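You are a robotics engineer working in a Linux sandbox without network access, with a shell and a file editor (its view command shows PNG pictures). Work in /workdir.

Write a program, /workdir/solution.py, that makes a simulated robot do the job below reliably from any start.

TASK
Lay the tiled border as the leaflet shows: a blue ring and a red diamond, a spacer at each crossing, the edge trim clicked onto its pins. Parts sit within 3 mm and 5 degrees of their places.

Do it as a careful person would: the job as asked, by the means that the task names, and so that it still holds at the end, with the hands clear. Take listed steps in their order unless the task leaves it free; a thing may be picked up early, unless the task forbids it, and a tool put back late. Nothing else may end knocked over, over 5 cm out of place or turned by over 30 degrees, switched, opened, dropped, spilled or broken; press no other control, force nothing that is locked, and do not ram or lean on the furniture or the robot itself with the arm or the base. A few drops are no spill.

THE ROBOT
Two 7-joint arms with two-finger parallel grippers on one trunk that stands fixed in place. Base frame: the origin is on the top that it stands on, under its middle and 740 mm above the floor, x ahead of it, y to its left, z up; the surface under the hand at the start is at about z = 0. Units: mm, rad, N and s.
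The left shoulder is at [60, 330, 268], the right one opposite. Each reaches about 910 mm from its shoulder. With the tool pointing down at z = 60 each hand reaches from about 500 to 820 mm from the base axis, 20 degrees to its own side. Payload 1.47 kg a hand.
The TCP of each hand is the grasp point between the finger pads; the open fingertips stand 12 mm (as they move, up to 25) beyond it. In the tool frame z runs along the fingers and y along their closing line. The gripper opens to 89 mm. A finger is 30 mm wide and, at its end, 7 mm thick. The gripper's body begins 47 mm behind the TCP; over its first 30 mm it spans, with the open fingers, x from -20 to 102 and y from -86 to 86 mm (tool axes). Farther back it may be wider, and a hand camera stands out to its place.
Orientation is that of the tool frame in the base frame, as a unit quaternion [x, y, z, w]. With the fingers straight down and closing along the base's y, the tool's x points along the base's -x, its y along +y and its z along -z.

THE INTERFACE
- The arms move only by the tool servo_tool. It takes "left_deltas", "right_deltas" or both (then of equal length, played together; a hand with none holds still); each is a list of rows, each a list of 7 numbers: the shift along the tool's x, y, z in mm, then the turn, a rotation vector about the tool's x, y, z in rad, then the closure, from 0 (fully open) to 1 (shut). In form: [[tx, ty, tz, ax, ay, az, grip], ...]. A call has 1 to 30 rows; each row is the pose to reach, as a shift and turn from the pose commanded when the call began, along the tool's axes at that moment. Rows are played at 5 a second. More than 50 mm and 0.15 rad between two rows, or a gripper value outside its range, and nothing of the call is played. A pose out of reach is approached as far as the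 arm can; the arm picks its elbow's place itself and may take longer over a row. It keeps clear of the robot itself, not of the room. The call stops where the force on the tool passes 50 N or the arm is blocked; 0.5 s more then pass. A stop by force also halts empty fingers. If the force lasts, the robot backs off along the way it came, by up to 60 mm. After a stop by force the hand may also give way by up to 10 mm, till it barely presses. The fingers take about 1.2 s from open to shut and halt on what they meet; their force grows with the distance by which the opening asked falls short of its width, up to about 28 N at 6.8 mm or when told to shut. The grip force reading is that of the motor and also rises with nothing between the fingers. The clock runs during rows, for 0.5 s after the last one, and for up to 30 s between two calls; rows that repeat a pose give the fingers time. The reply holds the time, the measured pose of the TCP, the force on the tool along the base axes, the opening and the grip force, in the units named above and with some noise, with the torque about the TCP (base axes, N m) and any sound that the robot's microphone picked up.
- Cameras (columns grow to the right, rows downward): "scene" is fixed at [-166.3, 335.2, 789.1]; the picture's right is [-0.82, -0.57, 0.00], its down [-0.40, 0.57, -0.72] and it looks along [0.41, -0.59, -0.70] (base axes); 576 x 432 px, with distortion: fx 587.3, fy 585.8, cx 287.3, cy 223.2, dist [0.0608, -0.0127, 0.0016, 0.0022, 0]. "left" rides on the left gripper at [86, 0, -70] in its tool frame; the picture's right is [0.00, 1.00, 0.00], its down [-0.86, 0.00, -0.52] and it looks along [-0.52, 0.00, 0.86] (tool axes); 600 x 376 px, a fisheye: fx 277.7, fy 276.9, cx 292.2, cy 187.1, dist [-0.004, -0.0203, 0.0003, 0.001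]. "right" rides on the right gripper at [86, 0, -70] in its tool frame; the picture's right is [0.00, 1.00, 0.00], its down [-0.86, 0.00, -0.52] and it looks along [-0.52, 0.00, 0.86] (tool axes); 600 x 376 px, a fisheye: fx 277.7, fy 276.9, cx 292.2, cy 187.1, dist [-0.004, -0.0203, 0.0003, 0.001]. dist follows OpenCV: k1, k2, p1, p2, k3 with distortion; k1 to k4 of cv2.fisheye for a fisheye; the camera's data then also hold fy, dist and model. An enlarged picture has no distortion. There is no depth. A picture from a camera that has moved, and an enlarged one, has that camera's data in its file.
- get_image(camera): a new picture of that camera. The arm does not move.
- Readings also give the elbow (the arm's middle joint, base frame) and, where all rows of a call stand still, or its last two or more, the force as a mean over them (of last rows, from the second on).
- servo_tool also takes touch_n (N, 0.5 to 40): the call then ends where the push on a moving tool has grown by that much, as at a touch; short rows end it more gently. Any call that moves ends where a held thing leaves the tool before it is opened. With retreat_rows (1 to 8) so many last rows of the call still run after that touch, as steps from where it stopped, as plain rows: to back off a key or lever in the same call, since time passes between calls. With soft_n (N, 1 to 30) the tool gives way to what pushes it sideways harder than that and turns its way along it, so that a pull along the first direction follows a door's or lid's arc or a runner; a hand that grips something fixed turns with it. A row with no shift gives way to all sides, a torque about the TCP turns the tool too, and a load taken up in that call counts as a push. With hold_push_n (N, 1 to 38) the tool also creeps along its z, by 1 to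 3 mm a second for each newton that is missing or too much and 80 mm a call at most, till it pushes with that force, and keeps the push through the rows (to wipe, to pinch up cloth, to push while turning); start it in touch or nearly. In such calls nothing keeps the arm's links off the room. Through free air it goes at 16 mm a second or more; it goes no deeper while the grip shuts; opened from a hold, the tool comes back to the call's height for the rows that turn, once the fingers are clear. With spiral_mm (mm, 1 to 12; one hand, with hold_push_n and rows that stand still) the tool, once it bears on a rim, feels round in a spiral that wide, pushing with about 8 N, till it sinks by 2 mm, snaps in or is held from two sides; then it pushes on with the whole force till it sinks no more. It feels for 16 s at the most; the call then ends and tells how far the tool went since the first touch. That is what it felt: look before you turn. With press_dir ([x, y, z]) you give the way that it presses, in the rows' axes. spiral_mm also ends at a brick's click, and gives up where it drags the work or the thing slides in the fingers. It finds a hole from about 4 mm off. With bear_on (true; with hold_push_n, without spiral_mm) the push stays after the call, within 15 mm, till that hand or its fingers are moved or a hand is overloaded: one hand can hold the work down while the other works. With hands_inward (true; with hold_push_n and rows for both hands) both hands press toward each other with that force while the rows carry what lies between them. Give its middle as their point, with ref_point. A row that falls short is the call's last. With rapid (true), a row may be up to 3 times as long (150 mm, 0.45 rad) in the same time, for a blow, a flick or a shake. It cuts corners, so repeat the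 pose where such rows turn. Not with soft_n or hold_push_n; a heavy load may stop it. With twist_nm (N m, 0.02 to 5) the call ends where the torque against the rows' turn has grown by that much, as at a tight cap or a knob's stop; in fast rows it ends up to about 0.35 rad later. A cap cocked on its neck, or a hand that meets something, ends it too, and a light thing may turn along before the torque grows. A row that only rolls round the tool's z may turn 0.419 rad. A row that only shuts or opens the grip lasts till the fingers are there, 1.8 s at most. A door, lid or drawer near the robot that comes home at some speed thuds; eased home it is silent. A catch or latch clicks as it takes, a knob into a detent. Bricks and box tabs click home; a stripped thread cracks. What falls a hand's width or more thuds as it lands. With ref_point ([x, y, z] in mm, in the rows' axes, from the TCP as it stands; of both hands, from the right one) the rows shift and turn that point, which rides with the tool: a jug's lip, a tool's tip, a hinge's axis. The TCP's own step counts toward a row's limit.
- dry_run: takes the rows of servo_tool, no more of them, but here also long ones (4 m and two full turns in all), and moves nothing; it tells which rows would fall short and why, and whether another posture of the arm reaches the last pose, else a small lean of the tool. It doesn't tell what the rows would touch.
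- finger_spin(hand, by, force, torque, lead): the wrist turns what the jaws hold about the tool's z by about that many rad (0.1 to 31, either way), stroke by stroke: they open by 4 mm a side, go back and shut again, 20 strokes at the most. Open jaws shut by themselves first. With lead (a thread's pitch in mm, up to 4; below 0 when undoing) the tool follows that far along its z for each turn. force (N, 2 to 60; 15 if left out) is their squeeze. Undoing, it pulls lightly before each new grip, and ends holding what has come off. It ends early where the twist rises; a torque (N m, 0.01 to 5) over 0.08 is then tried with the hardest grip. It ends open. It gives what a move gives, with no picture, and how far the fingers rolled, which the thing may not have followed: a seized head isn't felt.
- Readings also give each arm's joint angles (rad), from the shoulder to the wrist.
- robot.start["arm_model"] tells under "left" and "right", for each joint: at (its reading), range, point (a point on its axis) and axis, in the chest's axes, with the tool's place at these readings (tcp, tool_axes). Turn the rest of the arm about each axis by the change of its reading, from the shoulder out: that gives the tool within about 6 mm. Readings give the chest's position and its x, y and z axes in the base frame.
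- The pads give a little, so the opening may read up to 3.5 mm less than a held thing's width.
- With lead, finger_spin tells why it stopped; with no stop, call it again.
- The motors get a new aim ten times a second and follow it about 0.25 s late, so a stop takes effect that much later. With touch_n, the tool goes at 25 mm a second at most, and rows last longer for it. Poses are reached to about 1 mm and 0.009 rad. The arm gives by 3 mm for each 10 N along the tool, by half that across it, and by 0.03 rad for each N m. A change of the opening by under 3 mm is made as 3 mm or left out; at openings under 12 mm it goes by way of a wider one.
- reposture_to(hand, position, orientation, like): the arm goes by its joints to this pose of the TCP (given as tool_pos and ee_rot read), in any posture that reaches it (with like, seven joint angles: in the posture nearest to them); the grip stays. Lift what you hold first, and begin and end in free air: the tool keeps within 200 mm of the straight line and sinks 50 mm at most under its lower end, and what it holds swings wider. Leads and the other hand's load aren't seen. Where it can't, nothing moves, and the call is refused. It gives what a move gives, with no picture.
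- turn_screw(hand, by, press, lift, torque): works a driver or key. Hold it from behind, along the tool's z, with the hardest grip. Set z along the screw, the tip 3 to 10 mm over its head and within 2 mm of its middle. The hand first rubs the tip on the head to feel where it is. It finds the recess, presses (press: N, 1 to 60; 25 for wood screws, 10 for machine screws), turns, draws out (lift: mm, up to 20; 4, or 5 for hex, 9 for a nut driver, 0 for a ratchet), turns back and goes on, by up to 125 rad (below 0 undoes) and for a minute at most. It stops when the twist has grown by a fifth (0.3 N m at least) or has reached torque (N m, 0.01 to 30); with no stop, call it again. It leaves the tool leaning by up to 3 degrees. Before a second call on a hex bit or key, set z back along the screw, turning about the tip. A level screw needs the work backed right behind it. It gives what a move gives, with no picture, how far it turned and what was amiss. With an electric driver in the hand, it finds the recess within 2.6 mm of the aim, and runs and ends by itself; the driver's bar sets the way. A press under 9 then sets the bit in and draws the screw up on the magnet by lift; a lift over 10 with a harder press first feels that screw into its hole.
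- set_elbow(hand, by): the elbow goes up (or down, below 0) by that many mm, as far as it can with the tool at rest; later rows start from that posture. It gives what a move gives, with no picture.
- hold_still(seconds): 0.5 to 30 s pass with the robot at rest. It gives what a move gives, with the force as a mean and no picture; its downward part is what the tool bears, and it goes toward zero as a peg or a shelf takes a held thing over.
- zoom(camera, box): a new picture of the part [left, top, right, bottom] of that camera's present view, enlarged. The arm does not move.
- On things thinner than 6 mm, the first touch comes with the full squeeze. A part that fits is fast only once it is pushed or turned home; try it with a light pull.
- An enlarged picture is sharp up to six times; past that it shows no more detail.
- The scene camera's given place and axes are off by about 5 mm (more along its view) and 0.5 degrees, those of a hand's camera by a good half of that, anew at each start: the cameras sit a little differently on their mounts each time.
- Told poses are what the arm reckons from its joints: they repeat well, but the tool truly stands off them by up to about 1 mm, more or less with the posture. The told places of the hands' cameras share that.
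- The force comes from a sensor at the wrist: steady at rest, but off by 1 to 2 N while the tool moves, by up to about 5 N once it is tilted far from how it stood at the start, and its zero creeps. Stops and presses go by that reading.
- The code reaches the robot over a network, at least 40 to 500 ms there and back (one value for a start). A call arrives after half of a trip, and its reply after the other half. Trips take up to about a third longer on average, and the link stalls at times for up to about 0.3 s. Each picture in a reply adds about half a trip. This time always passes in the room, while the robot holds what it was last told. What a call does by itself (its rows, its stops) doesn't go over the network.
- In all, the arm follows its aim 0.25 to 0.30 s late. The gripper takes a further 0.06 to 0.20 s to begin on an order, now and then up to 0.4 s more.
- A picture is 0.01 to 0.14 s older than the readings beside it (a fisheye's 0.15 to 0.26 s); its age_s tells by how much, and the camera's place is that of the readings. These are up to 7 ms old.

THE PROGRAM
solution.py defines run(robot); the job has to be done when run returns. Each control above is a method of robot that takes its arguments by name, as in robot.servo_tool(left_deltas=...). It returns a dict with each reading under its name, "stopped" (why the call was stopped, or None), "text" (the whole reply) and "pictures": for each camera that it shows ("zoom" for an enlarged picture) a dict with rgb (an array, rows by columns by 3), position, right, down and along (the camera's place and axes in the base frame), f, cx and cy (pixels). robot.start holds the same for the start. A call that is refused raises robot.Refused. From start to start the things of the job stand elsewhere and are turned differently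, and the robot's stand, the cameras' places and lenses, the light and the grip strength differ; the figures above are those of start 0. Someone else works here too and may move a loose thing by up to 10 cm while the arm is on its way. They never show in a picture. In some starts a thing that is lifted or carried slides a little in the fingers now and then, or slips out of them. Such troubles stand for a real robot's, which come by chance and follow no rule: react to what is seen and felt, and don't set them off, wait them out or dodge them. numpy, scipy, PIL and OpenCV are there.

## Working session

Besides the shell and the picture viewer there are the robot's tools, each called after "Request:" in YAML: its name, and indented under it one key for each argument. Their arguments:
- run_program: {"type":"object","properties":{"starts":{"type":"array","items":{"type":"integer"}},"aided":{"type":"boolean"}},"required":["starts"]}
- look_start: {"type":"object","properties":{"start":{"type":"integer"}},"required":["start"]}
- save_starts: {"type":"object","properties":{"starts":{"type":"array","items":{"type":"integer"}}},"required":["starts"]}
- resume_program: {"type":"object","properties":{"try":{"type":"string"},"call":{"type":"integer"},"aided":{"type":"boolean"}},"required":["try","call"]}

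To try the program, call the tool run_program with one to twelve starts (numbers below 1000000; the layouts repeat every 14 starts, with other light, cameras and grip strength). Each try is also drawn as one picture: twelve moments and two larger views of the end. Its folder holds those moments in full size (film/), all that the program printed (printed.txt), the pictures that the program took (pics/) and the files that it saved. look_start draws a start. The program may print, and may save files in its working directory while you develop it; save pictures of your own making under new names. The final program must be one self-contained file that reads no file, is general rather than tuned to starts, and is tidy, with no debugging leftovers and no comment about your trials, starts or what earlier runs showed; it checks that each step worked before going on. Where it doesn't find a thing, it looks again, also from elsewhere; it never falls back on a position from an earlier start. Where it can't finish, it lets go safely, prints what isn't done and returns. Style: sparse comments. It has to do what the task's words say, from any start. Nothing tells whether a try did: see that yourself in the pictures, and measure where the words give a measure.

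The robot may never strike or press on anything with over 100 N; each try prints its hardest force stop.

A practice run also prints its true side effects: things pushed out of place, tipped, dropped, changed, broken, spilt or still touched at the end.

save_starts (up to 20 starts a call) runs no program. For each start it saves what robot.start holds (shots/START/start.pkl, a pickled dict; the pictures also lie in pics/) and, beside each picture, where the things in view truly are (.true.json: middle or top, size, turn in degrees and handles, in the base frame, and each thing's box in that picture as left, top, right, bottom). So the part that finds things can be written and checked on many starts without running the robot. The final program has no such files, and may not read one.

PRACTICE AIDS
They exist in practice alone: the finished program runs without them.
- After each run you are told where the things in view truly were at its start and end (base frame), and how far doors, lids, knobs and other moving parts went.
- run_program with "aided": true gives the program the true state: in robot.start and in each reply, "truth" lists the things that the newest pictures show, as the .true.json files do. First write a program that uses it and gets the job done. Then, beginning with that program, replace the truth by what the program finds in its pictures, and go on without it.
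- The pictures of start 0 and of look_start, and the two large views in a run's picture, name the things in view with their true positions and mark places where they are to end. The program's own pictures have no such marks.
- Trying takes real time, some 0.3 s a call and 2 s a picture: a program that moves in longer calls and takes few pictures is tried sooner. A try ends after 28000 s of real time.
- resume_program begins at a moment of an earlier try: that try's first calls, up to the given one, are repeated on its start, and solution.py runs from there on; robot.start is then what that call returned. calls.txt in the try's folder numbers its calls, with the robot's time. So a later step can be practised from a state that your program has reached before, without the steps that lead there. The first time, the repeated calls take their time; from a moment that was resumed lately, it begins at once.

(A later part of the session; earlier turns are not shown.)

View /workdir/tmp/m_scene0.png

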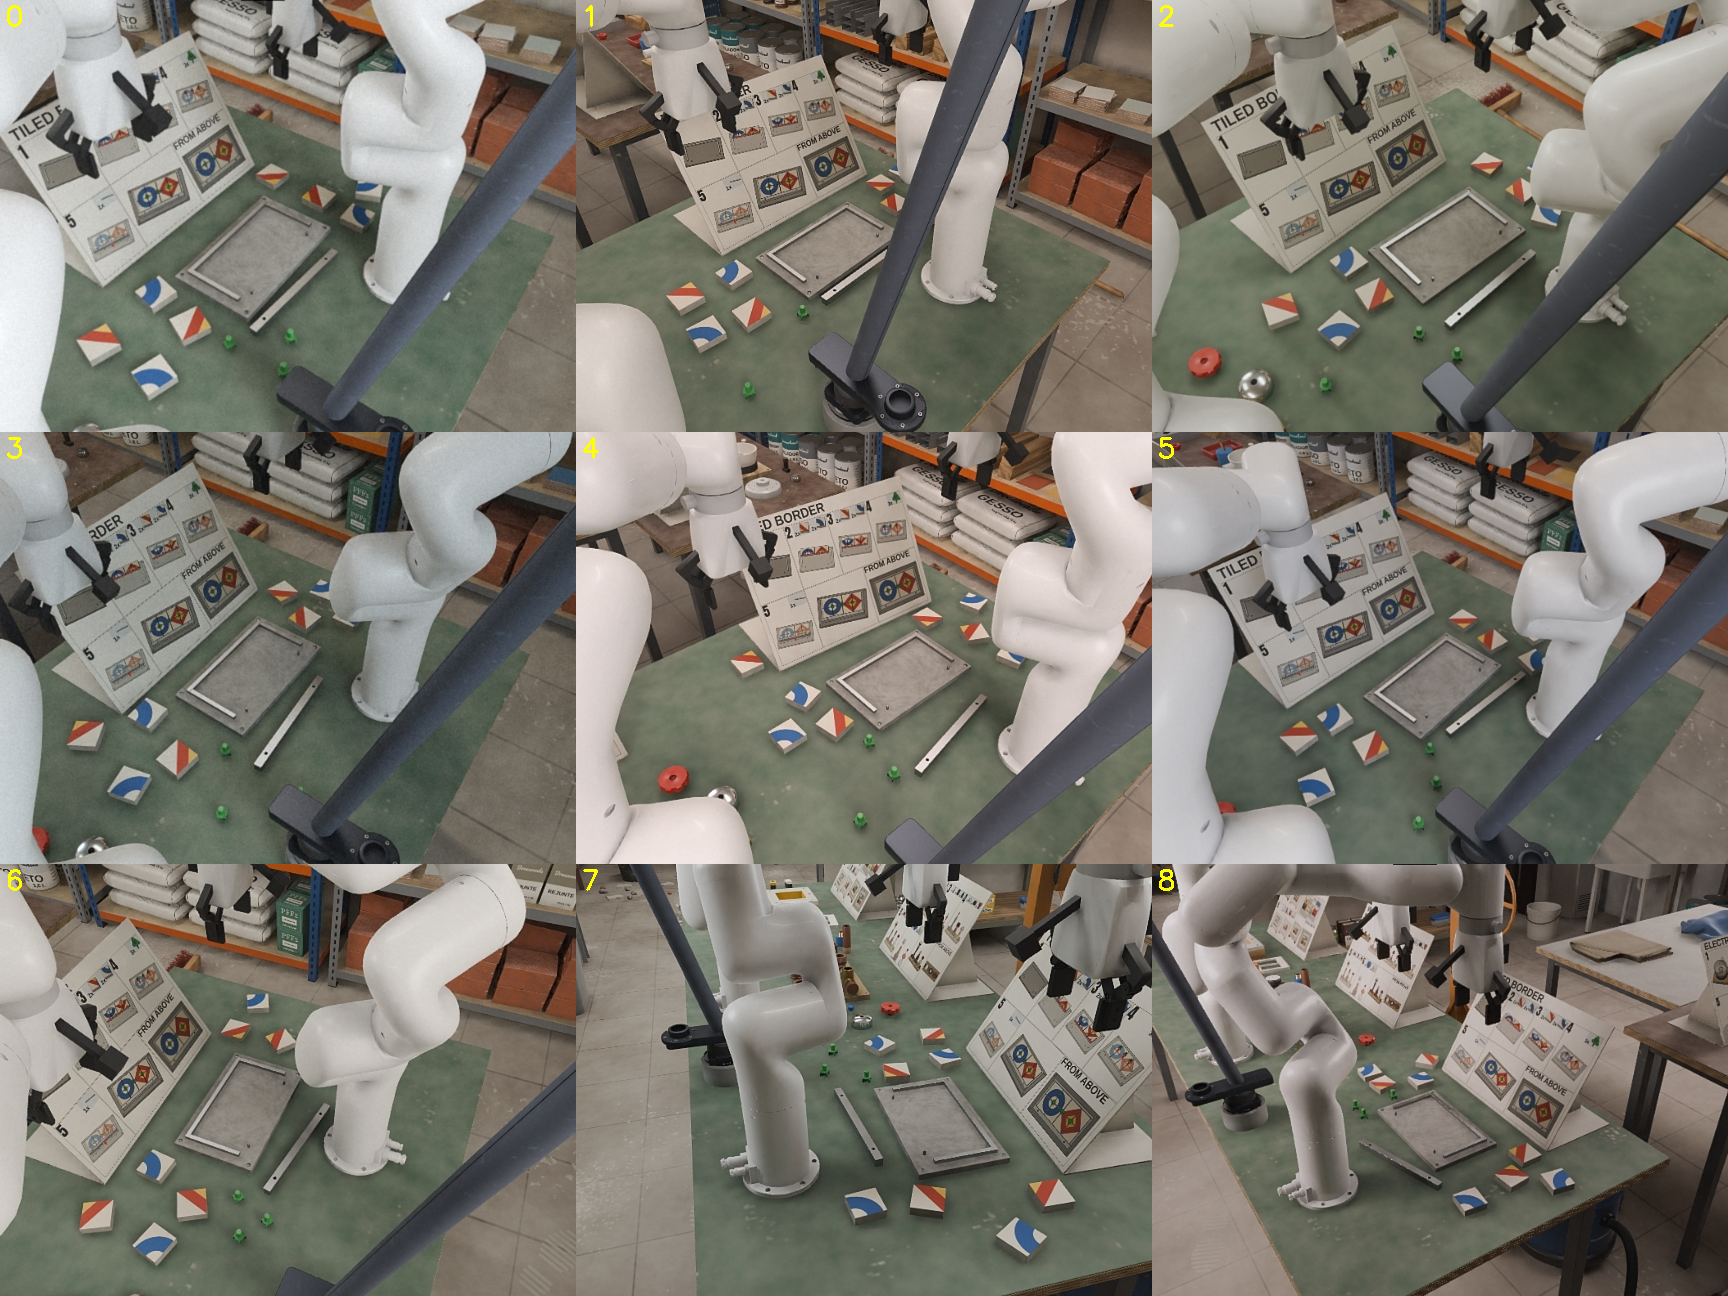

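View /workdir/tmp/m_scene1.png

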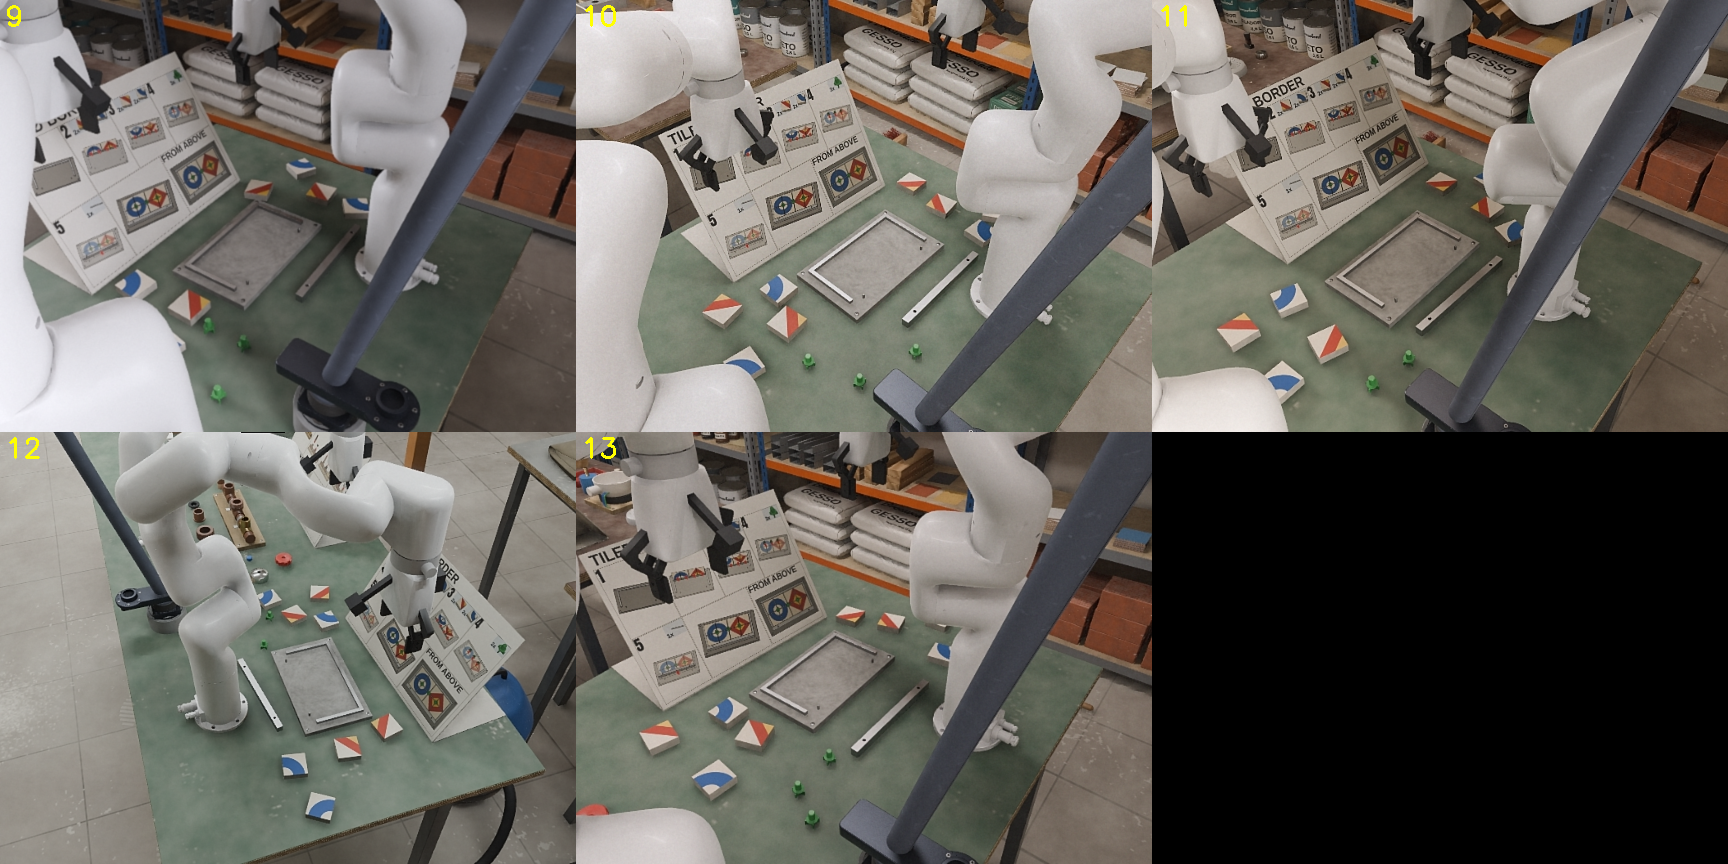

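View /workdir/tmp/m_left0.png

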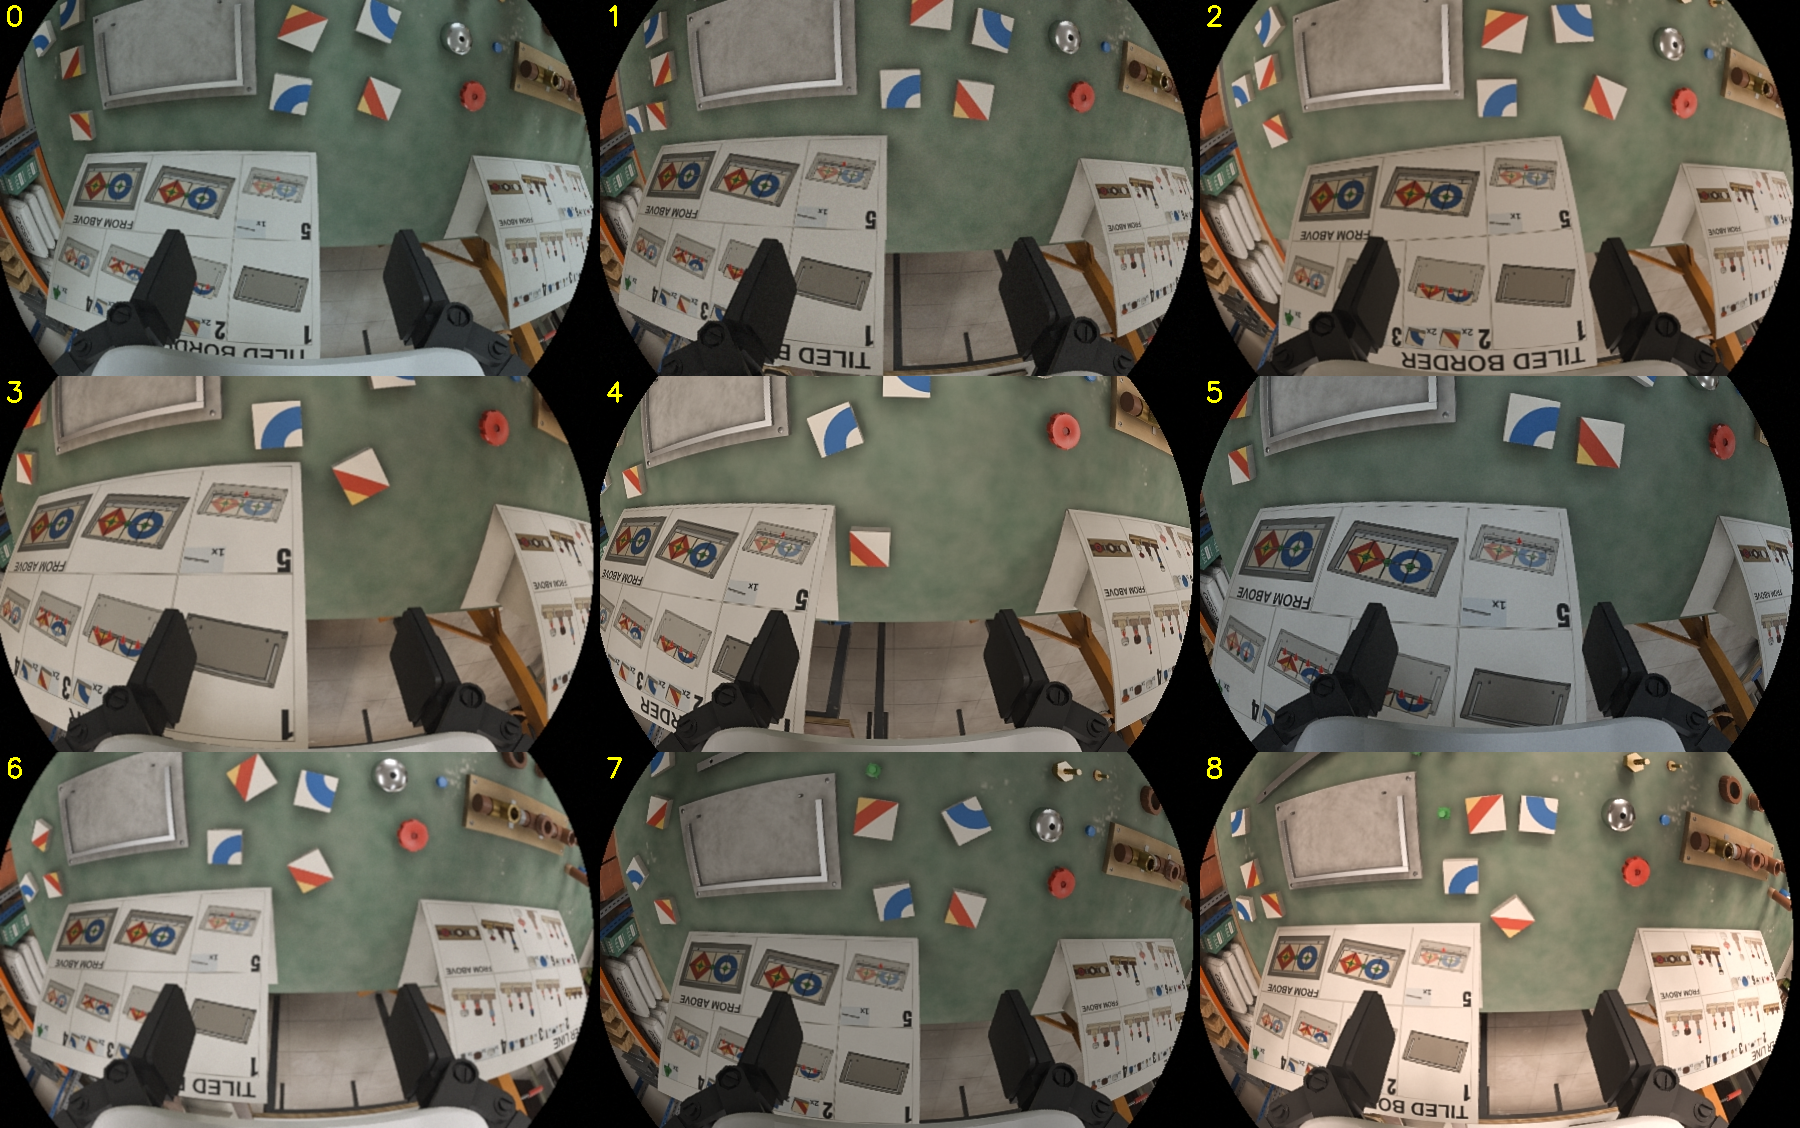

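```bash
cd /workdir; cat > tmp/base.py <<'E'
import numpy as np, cv2, json, pickle
from scipy.spatial.transform import Rotation as Rot

DOWN = np.diag([-1.0, 1.0, -1.0])
def down(yaw=0.0, pitch=0.0):
    return Rot.from_euler('z', yaw).as_matrix() @ Rot.from_euler('y', pitch).as_matrix() @ DOWN

class Arm:
    def __init__(s, robot, side):
        s.robot, s.side = robot, side
        s.grip = 0.0
        s.take(robot.start)
    def take(s, r):
        s.r = r
        s.p = np.array(r[s.side + '_tool_pos'], float)
        s.R = Rot.from_quat(r[s.side + '_ee_rot']).as_matrix()
        return r
    def rows(s, p, R, grip, step, turn):
        d = s.R.T @ (np.array(p, float) - s.p)
        w = Rot.from_matrix(s.R.T @ R).as_rotvec()
        n = int(max(1, np.ceil(np.linalg.norm(d) / step), np.ceil(np.linalg.norm(w) / turn)))
        return [[*(d * k / n), *(w * k / n), grip] for k in range(1, n + 1)]
    def go(s, p, R=None, grip=None, step=40, turn=0.13, **kw):
        if grip is not None: s.grip = grip
        R = s.R if R is None else R
        rows = s.rows(p, R, s.grip, step, turn)
        rows = [[float(v) for v in r] for r in rows]
        r = s.take(s.robot.servo_tool(**{s.side + '_deltas': rows[:30]}, **kw))
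        if len(rows) > 30 and not r['stopped']: return s.go(p, R, None, step, turn, **kw)
        return r
def save(name, pic):
    cv2.imwrite(name + '.png', pic['rgb'][:, :, ::-1])
    pickle.dump(pic, open(name + '.pkl', 'wb'))
E
cat tmp/base.py > solution.py; cat >> solution.py <<'E'
def run(robot):
    L, Rr = Arm(robot, 'left'), Arm(robot, 'right')
    r = L.go([380, -50, 330], down(0))
    print(r['text']); print(r.keys(), r['pictures'].keys())
    r = L.go([330, -130, 330], down(0, -0.45))
    r = L.go([330, -220, 330], down(0, -0.45))
    print(r['text'])
    r = robot.get_image(camera='left'); save('a_leaf', r['pictures']['left'])
    print(r['text'])
    for i, b in enumerate([[130,0,470,212],[130,100,470,312],[150,30,310,130],[290,30,450,130],[150,130,310,230],[290,130,450,230]]):
        r = robot.zoom(camera='left', box=b); save(f'a_z{i}', r['pictures']['zoom'])
        print(r['text'], {k: v for k, v in r['pictures']['zoom'].items() if k != 'rgb'}, r['pictures']['zoom']['rgb'].shape)
    r = L.go([300, -220, 160], down(0))
    print(r['text'])
    r = robot.get_image(camera='left'); save('b_tray', r['pictures']['left'])
    for i, b in enumerate([[130,0,470,212],[130,0,300,106],[300,0,470,106],[130,100,300,206],[300,100,470,206]]):
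        r = robot.zoom(camera='left', box=b); save(f'b_z{i}', r['pictures']['zoom'])
    r = L.go([215, -70, 120], down(0))
    r = robot.get_image(camera='left'); save('c_sp', r['pictures']['left'])
    r = L.go([215, -47, 60], down(0))
    r = robot.get_image(camera='left'); save('d_sp', r['pictures']['left'])
    r = robot.zoom(camera='left', box=[242,110,342,210]); save('d_z', r['pictures']['zoom'])
    r = L.go([215, -47, 200], down(0))
    print(r['text'])
E
```

```text
(no output)
```

Request:
run_program:
  starts: [0]
  aided: true

```text
start 0: the program ran to its end; ended at 15 s after 23 calls; force stops 0; side effects: none; picture: runs/003_start0/film.png
truly, at the start (base frame, mm): blue cement tile middle [381.0, -54.0, 8.0], turned -10.0 degrees; blue cement tile middle [215.0, -500.0, 8.0], turned -68.0 degrees; blue cement tile middle [271.0, 63.0, 8.0], turned 74.0 degrees; blue cement tile middle [194.0, -414.0, 8.0], turned -179.0 degrees; red cement tile middle [402.0, -422.0, 8.0], turned 85.0 degrees; red cement tile middle [289.0, -38.0, 8.0], turned 157.0 degrees; red cement tile middle [285.0, -420.0, 8.0], turned -2.0 degrees; red cement tile middle [383.0, 71.0, 8.0], turned -107.0 degrees; green cross spacer middle [143.0, -113.0, 13.0], turned -90.0 degrees; green cross spacer middle [117.0, -57.0, 13.0], turned -96.0 degrees; green cross spacer middle [215.0, -47.0, 13.0], turned -63.0 degrees; front edge trim middle [189.0, -198.0, 8.0], turned -94.0 degrees; leaflet middle [562.0, -228.0, 133.0], turned -92.0 degrees; chrome cover dome middle [275.0, 190.0, 12.0], turned -90.0 degrees; red handwheel middle [360.0, 230.0, 11.0], turned -90.0 degrees; brass bonnet middle [190.0, 205.0, 29.0], turned -90.0 degrees
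truly, at the end (base frame, mm): blue cement tile middle [381.0, -54.0, 8.0], turned -10.0 degrees; blue cement tile middle [215.0, -500.0, 8.0], turned -68.0 degrees; blue cement tile middle [271.0, 63.0, 8.0], turned 74.0 degrees; blue cement tile middle [194.0, -414.0, 8.0], turned -179.0 degrees; red cement tile middle [402.0, -422.0, 8.0], turned 85.0 degrees; red cement tile middle [289.0, -38.0, 8.0], turned 157.0 degrees; red cement tile middle [285.0, -420.0, 8.0], turned -2.0 degrees; red cement tile middle [383.0, 71.0, 8.0], turned -107.0 degrees; green cross spacer middle [143.0, -113.0, 13.0], turned -90.0 degrees; green cross spacer middle [117.0, -57.0, 13.0], turned -96.0 degrees; green cross spacer middle [215.0, -47.0, 13.0], turned -63.0 degrees; front edge trim middle [189.0, -198.0, 8.0], turned -94.0 degrees; chrome cover dome middle [275.0, 190.0, 12.0], turned -90.0 degrees; brass bonnet middle [190.0, 205.0, 29.0], turned -90.0 degrees; leaflet middle [562.0, -228.0, 133.0], turned -92.0 degrees; red handwheel middle [360.0, 230.0, 11.0], turned -90.0 degrees
: array([ 0.8374,  0.0051, -0.5467]), 'f': 828.7, 'cx': 539.8, 'cy': 685.9, 'age_s': 0.221} (600, 600, 3)
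2.86 times; it has an f, cx and cy of its own {'position': array([ 221.6, -221. ,  354. ]), 'right': array([-0.0054,  1.    ,  0.0011]), 'down': array([0.5467, 0.002 , 0.8374]), 'along': array([ 0.8374,  0.0051, -0.5467]), 'f': 794.8, 'cx': 6.7, 'cy': 679.1, 'age_s': 0.237} (600, 600, 3)
3.38 times; it has an f, cx and cy of its own {'position': array([ 221.7, -221. ,  354. ]), 'right': array([-0.0054,  1.    ,  0.0011]), 'down': array([0.5466, 0.002 , 0.8374]), 'along': array([ 0.8374,  0.0051, -0.5466]), 'f': 939.7, 'cx': 538.6, 'cy': 327.5, 'age_s': 0.205} (600, 600, 3)
3.27 times; it has an f, cx and cy of its own {'position': array([ 221.7, -221. ,  354. ]), 'right': array([-0.0054,  1.    ,  0.0011]), 'down': array([0.5467, 0.002 , 0.8374]), 'along': array([ 0.8373,  0.0051, -0.5467]), 'f': 908.0, 'cx': 7.3, 'cy': 327.0, 'age_s': 0.217} (600, 600, 3)
time_s: 7.6
left_tool_pos: [300.6, -220.0, 159.7]
left_ee_rot: [0.0, 1.0, -0.002, 0.0]
left_ft_force: [0.2, 0.2, -0.3]
left_wrist_torque: [-0.03, 0.01, 0.01]
left_opening: 88.9
left_grip_force: 0.1
left_joint angles: [0.881, 0.52, 0.347, 1.567, -0.19, 1.086, -1.868]
left_elbow: [166.0, 172.9, 498.2]
right_tool_pos: [397.9, -498.1, 242.6]
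right_ee_rot: [0.001, 1.0, 0.0, 0.0]
right_ft_force: [0.3, 0.0, -0.1]
right_wrist_torque: [-0.01, 0.05, 0.0]
right_opening: 88.9
right_grip_force: 0.0
right_joint angles: [-1.203, -0.414, 0.656, 2.316, 0.269, 1.173, 2.447]
right_elbow: [60.9, -243.9, 553.0]
left joints allow a turn about the tool's z of: [1.571, -5.236]
chest position: [0.0, -0.1, 268.0]
chest axes: [[1.0, 0.0, 0.0], [0.0, 1.0, 0.0], [0.0, 0.0, 1.0]]
time_s: 14.5
left_tool_pos: [215.0, -46.6, 200.0]
left_ee_rot: [0.001, 1.0, -0.001, 0.001]
left_ft_force: [0.4, 0.1, 0.0]
left_wrist_torque: [-0.02, 0.05, 0.01]
left_opening: 88.9
left_grip_force: 0.0
left_joint angles: [0.75, -0.192, 0.412, 2.314, 0.091, 1.004, -2.037]
left_elbow: [39.0, 321.2, 565.0]
right_tool_pos: [397.9, -498.0, 242.6]
right_ee_rot: [0.001, 1.0, 0.0, 0.0]
right_ft_force: [-0.2, 0.0, 0.2]
right_wrist_torque: [-0.01, -0.02, 0.0]
right_opening: 88.9
right_grip_force: 0.0
right_joint angles: [-1.203, -0.412, 0.656, 2.316, 0.269, 1.173, 2.447]
right_elbow: [61.1, -244.2, 553.0]
left joints allow a turn about the tool's z of: [1.047, -5.76]
chest position: [0.0, -0.1, 268.0]
chest axes: [[1.0, 0.0, 0.0], [0.0, 1.0, 0.0], [0.0, 0.0, 1.0]]
```

```bash
cd /workdir; ls runs/003_start0 runs/003_start0/pics; head -c 3000 runs/003_start0/printed.txt; cat runs/003_start0/calls.txt
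```

```text
runs/003_start0:
a_leaf.pkl
a_leaf.png
a_z0.pkl
a_z0.png
a_z1.pkl
a_z1.png
a_z2.pkl
a_z2.png
a_z3.pkl
a_z3.png
a_z4.pkl
a_z4.png
a_z5.pkl
a_z5.png
b_tray.pkl
b_tray.png
b_z0.pkl
b_z0.png
b_z1.pkl
b_z1.png
b_z2.pkl
b_z2.png
b_z3.pkl
b_z3.png
b_z4.pkl
b_z4.png
c_sp.pkl
c_sp.png
calls.txt
d_sp.pkl
d_sp.png
d_z.pkl
d_z.png
film
film.png
pics
printed.txt
solution.py

runs/003_start0/pics:
000_left.json
000_left.png
000_right.json
000_right.png
000_scene.json
000_scene.png
004_left.json
004_left.png
005_zoom.json
005_zoom.png
006_zoom.json
006_zoom.png
007_zoom.json
007_zoom.png
008_zoom.json
008_zoom.png
010_zoom.json
010_zoom.png
011_zoom.json
011_zoom.png
013_left.json
013_left.png
014_zoom.json
014_zoom.png
015_zoom.json
015_zoom.png
016_zoom.json
016_zoom.png
017_zoom.json
017_zoom.png
018_zoom.json
018_zoom.png
021_left.json
021_left.png
023_left.json
023_left.png
024_zoom.json
024_zoom.png
time_s: 0.9
left_tool_pos: [379.5, -49.9, 330.0]
left_ee_rot: [0.0, 1.0, 0.0, 0.001]
left_ft_force: [0.0, -0.1, 0.2]
left_wrist_torque: [0.03, 0.0, 0.0]
left_opening: 88.9
left_grip_force: 0.1
left_joint angles: [0.782, 0.059, 0.093, 1.679, -0.007, 1.401, -2.265]
left_elbow: [105.9, 278.1, 556.9]
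right_tool_pos: [397.9, -498.1, 242.6]
right_ee_rot: [0.001, 1.0, 0.0, 0.0]
right_ft_force: [-0.1, 0.2, 0.1]
right_wrist_torque: [-0.03, -0.02, 0.0]
right_opening: 88.9
right_grip_force: 0.1
right_joint angles: [-1.203, -0.412, 0.656, 2.316, 0.269, 1.173, 2.447]
right_elbow: [60.9, -243.9, 553.0]
left joints allow a turn about the tool's z of: [0.698, -5.236]
chest position: [0.0, -0.1, 268.0]
chest axes: [[1.0, 0.0, 0.0], [0.0, 1.0, 0.0], [0.0, 0.0, 1.0]]
dict_keys(['stopped', 'text', 'time_s', 'left_tool_pos', 'left_ee_rot', 'left_ft_force', 'left_wrist_torque', 'left_opening', 'left_grip_force', 'left_joint angles', 'left_elbow', 'right_tool_pos', 'right_ee_rot', 'right_ft_force', 'right_wrist_torque', 'right_opening', 'right_grip_force', 'right_joint angles', 'right_elbow', "left joints allow a turn about the tool's z of", 'chest position', 'chest axes', 'truth', 'pictures']) dict_keys([])
time_s: 3.8
left_tool_pos: [329.8, -220.6, 329.7]
left_ee_rot: [-0.002, 0.975, 0.002, 0.222]
left_ft_force: [0.0, 0.1, -0.2]
left_wrist_torque: [-0.01, -0.01, 0.01]
left_opening: 88.9
left_grip_force: 0.1
left_joint angles: [1.042, 0.363, 0.295, 1.379, -0.553, 1.335, -1.714]
left_elbow: [123.2, 191.9, 523.9]
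right_tool_pos: [397.8, -498.2, 242.6]
right_ee_rot: [0.001, 1.0, 0.0, 0.0]
right_ft_force: [0.0, 0.0, 0.0]
right_wrist_torque: [-0.01, 0.0, 0.0]
right_opening: 88.9
right_grip_force: 0.0
right_joint angles: [-1.203, -0.414, 0.656, 2.316, 0.269, 1.173, 2.447]
right_elbow: [60.9, -243.9, 553.0]
left joints allow a turn about the tool's z of: [1.396, -4.887]
chest position: [0.0, -0.1, 268.0]
chest axes: [[1.0, 0.0, 0.0], [0.0, 1.0, 0.0], [0.0, 0.0, 1.0]]
taken
1.20 times; it has an f, cx and cy of its own {'position': array([ 221.7, -221.1,  353.9]), 'right': array([-0.0055,  1.    ,  0.0012]), 'down': array([0.5467, 0.0019, 0.8374]), 'along': array([ 0.8374,  0.0053, -0.5467]), 'f': 333.8, 'cx': 279.5, 'cy': 451.2, 'age_s': 0.217} (600, 600, 3)
1.39 times; it has an f, cx and cy of its own {'position': array([ 221.7, -221. ,  354. ]), 'right': array([-0.0055,  1.    ,  0.001 ]), 'down': array([0.5467, 0.0021, 0.8374]), 'along': array([ 0.8374,  0.0051, -0.5467]), 'f': 385.8, 'cx': 280.9, 'cy': 261.8, 'age_s': 0.219} (600, 600, 3)
2.98 times; it has an f, cx and cy of its own {'position': array([ 221.7, -221. ,  354. ]), 'right': array([-0.0054,  1.    ,  0.001 ]), 'down': array([0.5467, 0.002 , 0.8374]), 'along': array([ 0.8374,  0.0051, -0.5467]), 'f': 828.7, 'cx': 539.8, 'cy': 685.9, 'age_s': 0.221} (600, 600, 3)
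2.86 times; it has an f, cx and cy of its own {'position': array([ 221.6, -221. ,  354. ]), 'right': array([-0.0054,  1.    ,  0.0011]), 'down': arr1 0.9 s servo_tool
2 2.5 s servo_tool
3 3.8 s servo_tool
4 4.0 s get_image
5 4.3 s zoom
6 4.5 s zoom
7 4.8 s zoom
8 5.1 s zoom
9 5.3 s zoom
10 5.6 s zoom
11 7.6 s servo_tool
12 7.8 s get_image
13 8.0 s zoom
14 8.3 s zoom
15 8.6 s zoom
16 8.8 s zoom
17 9.2 s zoom
18 11.0 s servo_tool
19 11.2 s get_image
20 12.4 s servo_tool
21 12.6 s get_image
22 12.8 s zoom
23 14.5 s servo_tool
```

View /workdir/runs/003_start0/film.png

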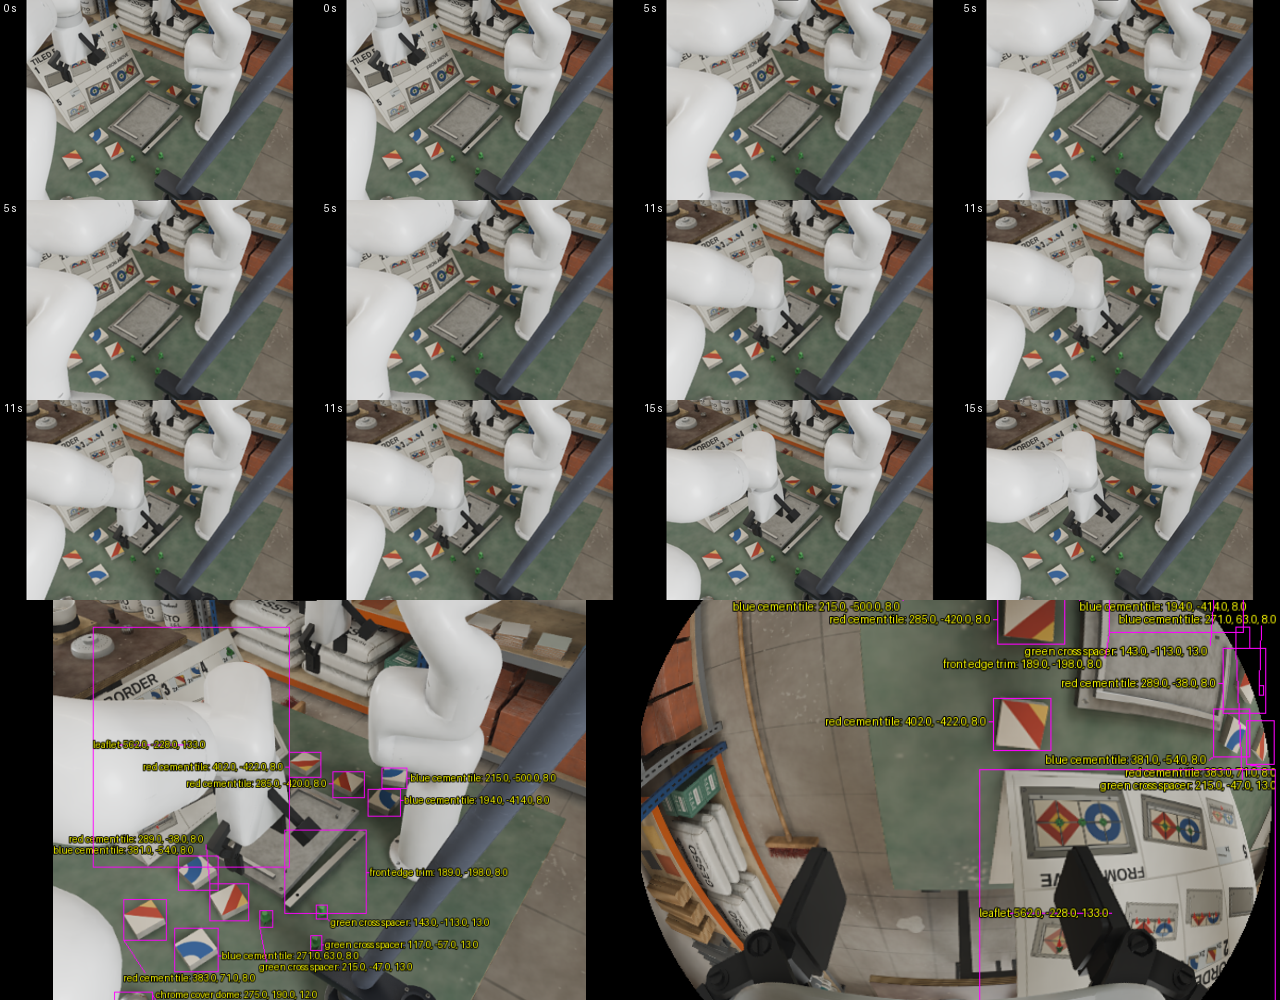

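```bash
cd /workdir; cat > tmp/grid.py <<'E'
import sys, cv2, numpy as np
out, cols, rot = sys.argv[1], int(sys.argv[2]), int(sys.argv[3])
ims=[cv2.imread(f) for f in sys.argv[4:]]
if rot: ims=[i[::-1,::-1] for i in ims]
h=max(i.shape[0] for i in ims); w=max(i.shape[1] for i in ims)
o=np.zeros((h*((len(ims)+cols-1)//cols),w*cols,3),np.uint8)
for k,i in enumerate(ims):
    o[k//cols*h:k//cols*h+i.shape[0], k%cols*w:k%cols*w+i.shape[1]]=i
cv2.imwrite(out,o)
E
R=runs/003_start0; python3 tmp/grid.py tmp/g1.png 3 1 $R/a_z0.png $R/a_z5.png $R/a_z4.png $R/a_z1.png $R/a_z3.png $R/a_z2.png;  python3 tmp/grid.py tmp/g2.png 3 0 $R/b_z0.png $R/b_z1.png $R/b_z2.png $R/d_z.png $R/b_z3.png $R/b_z4.png
```

```text
(no output)
```

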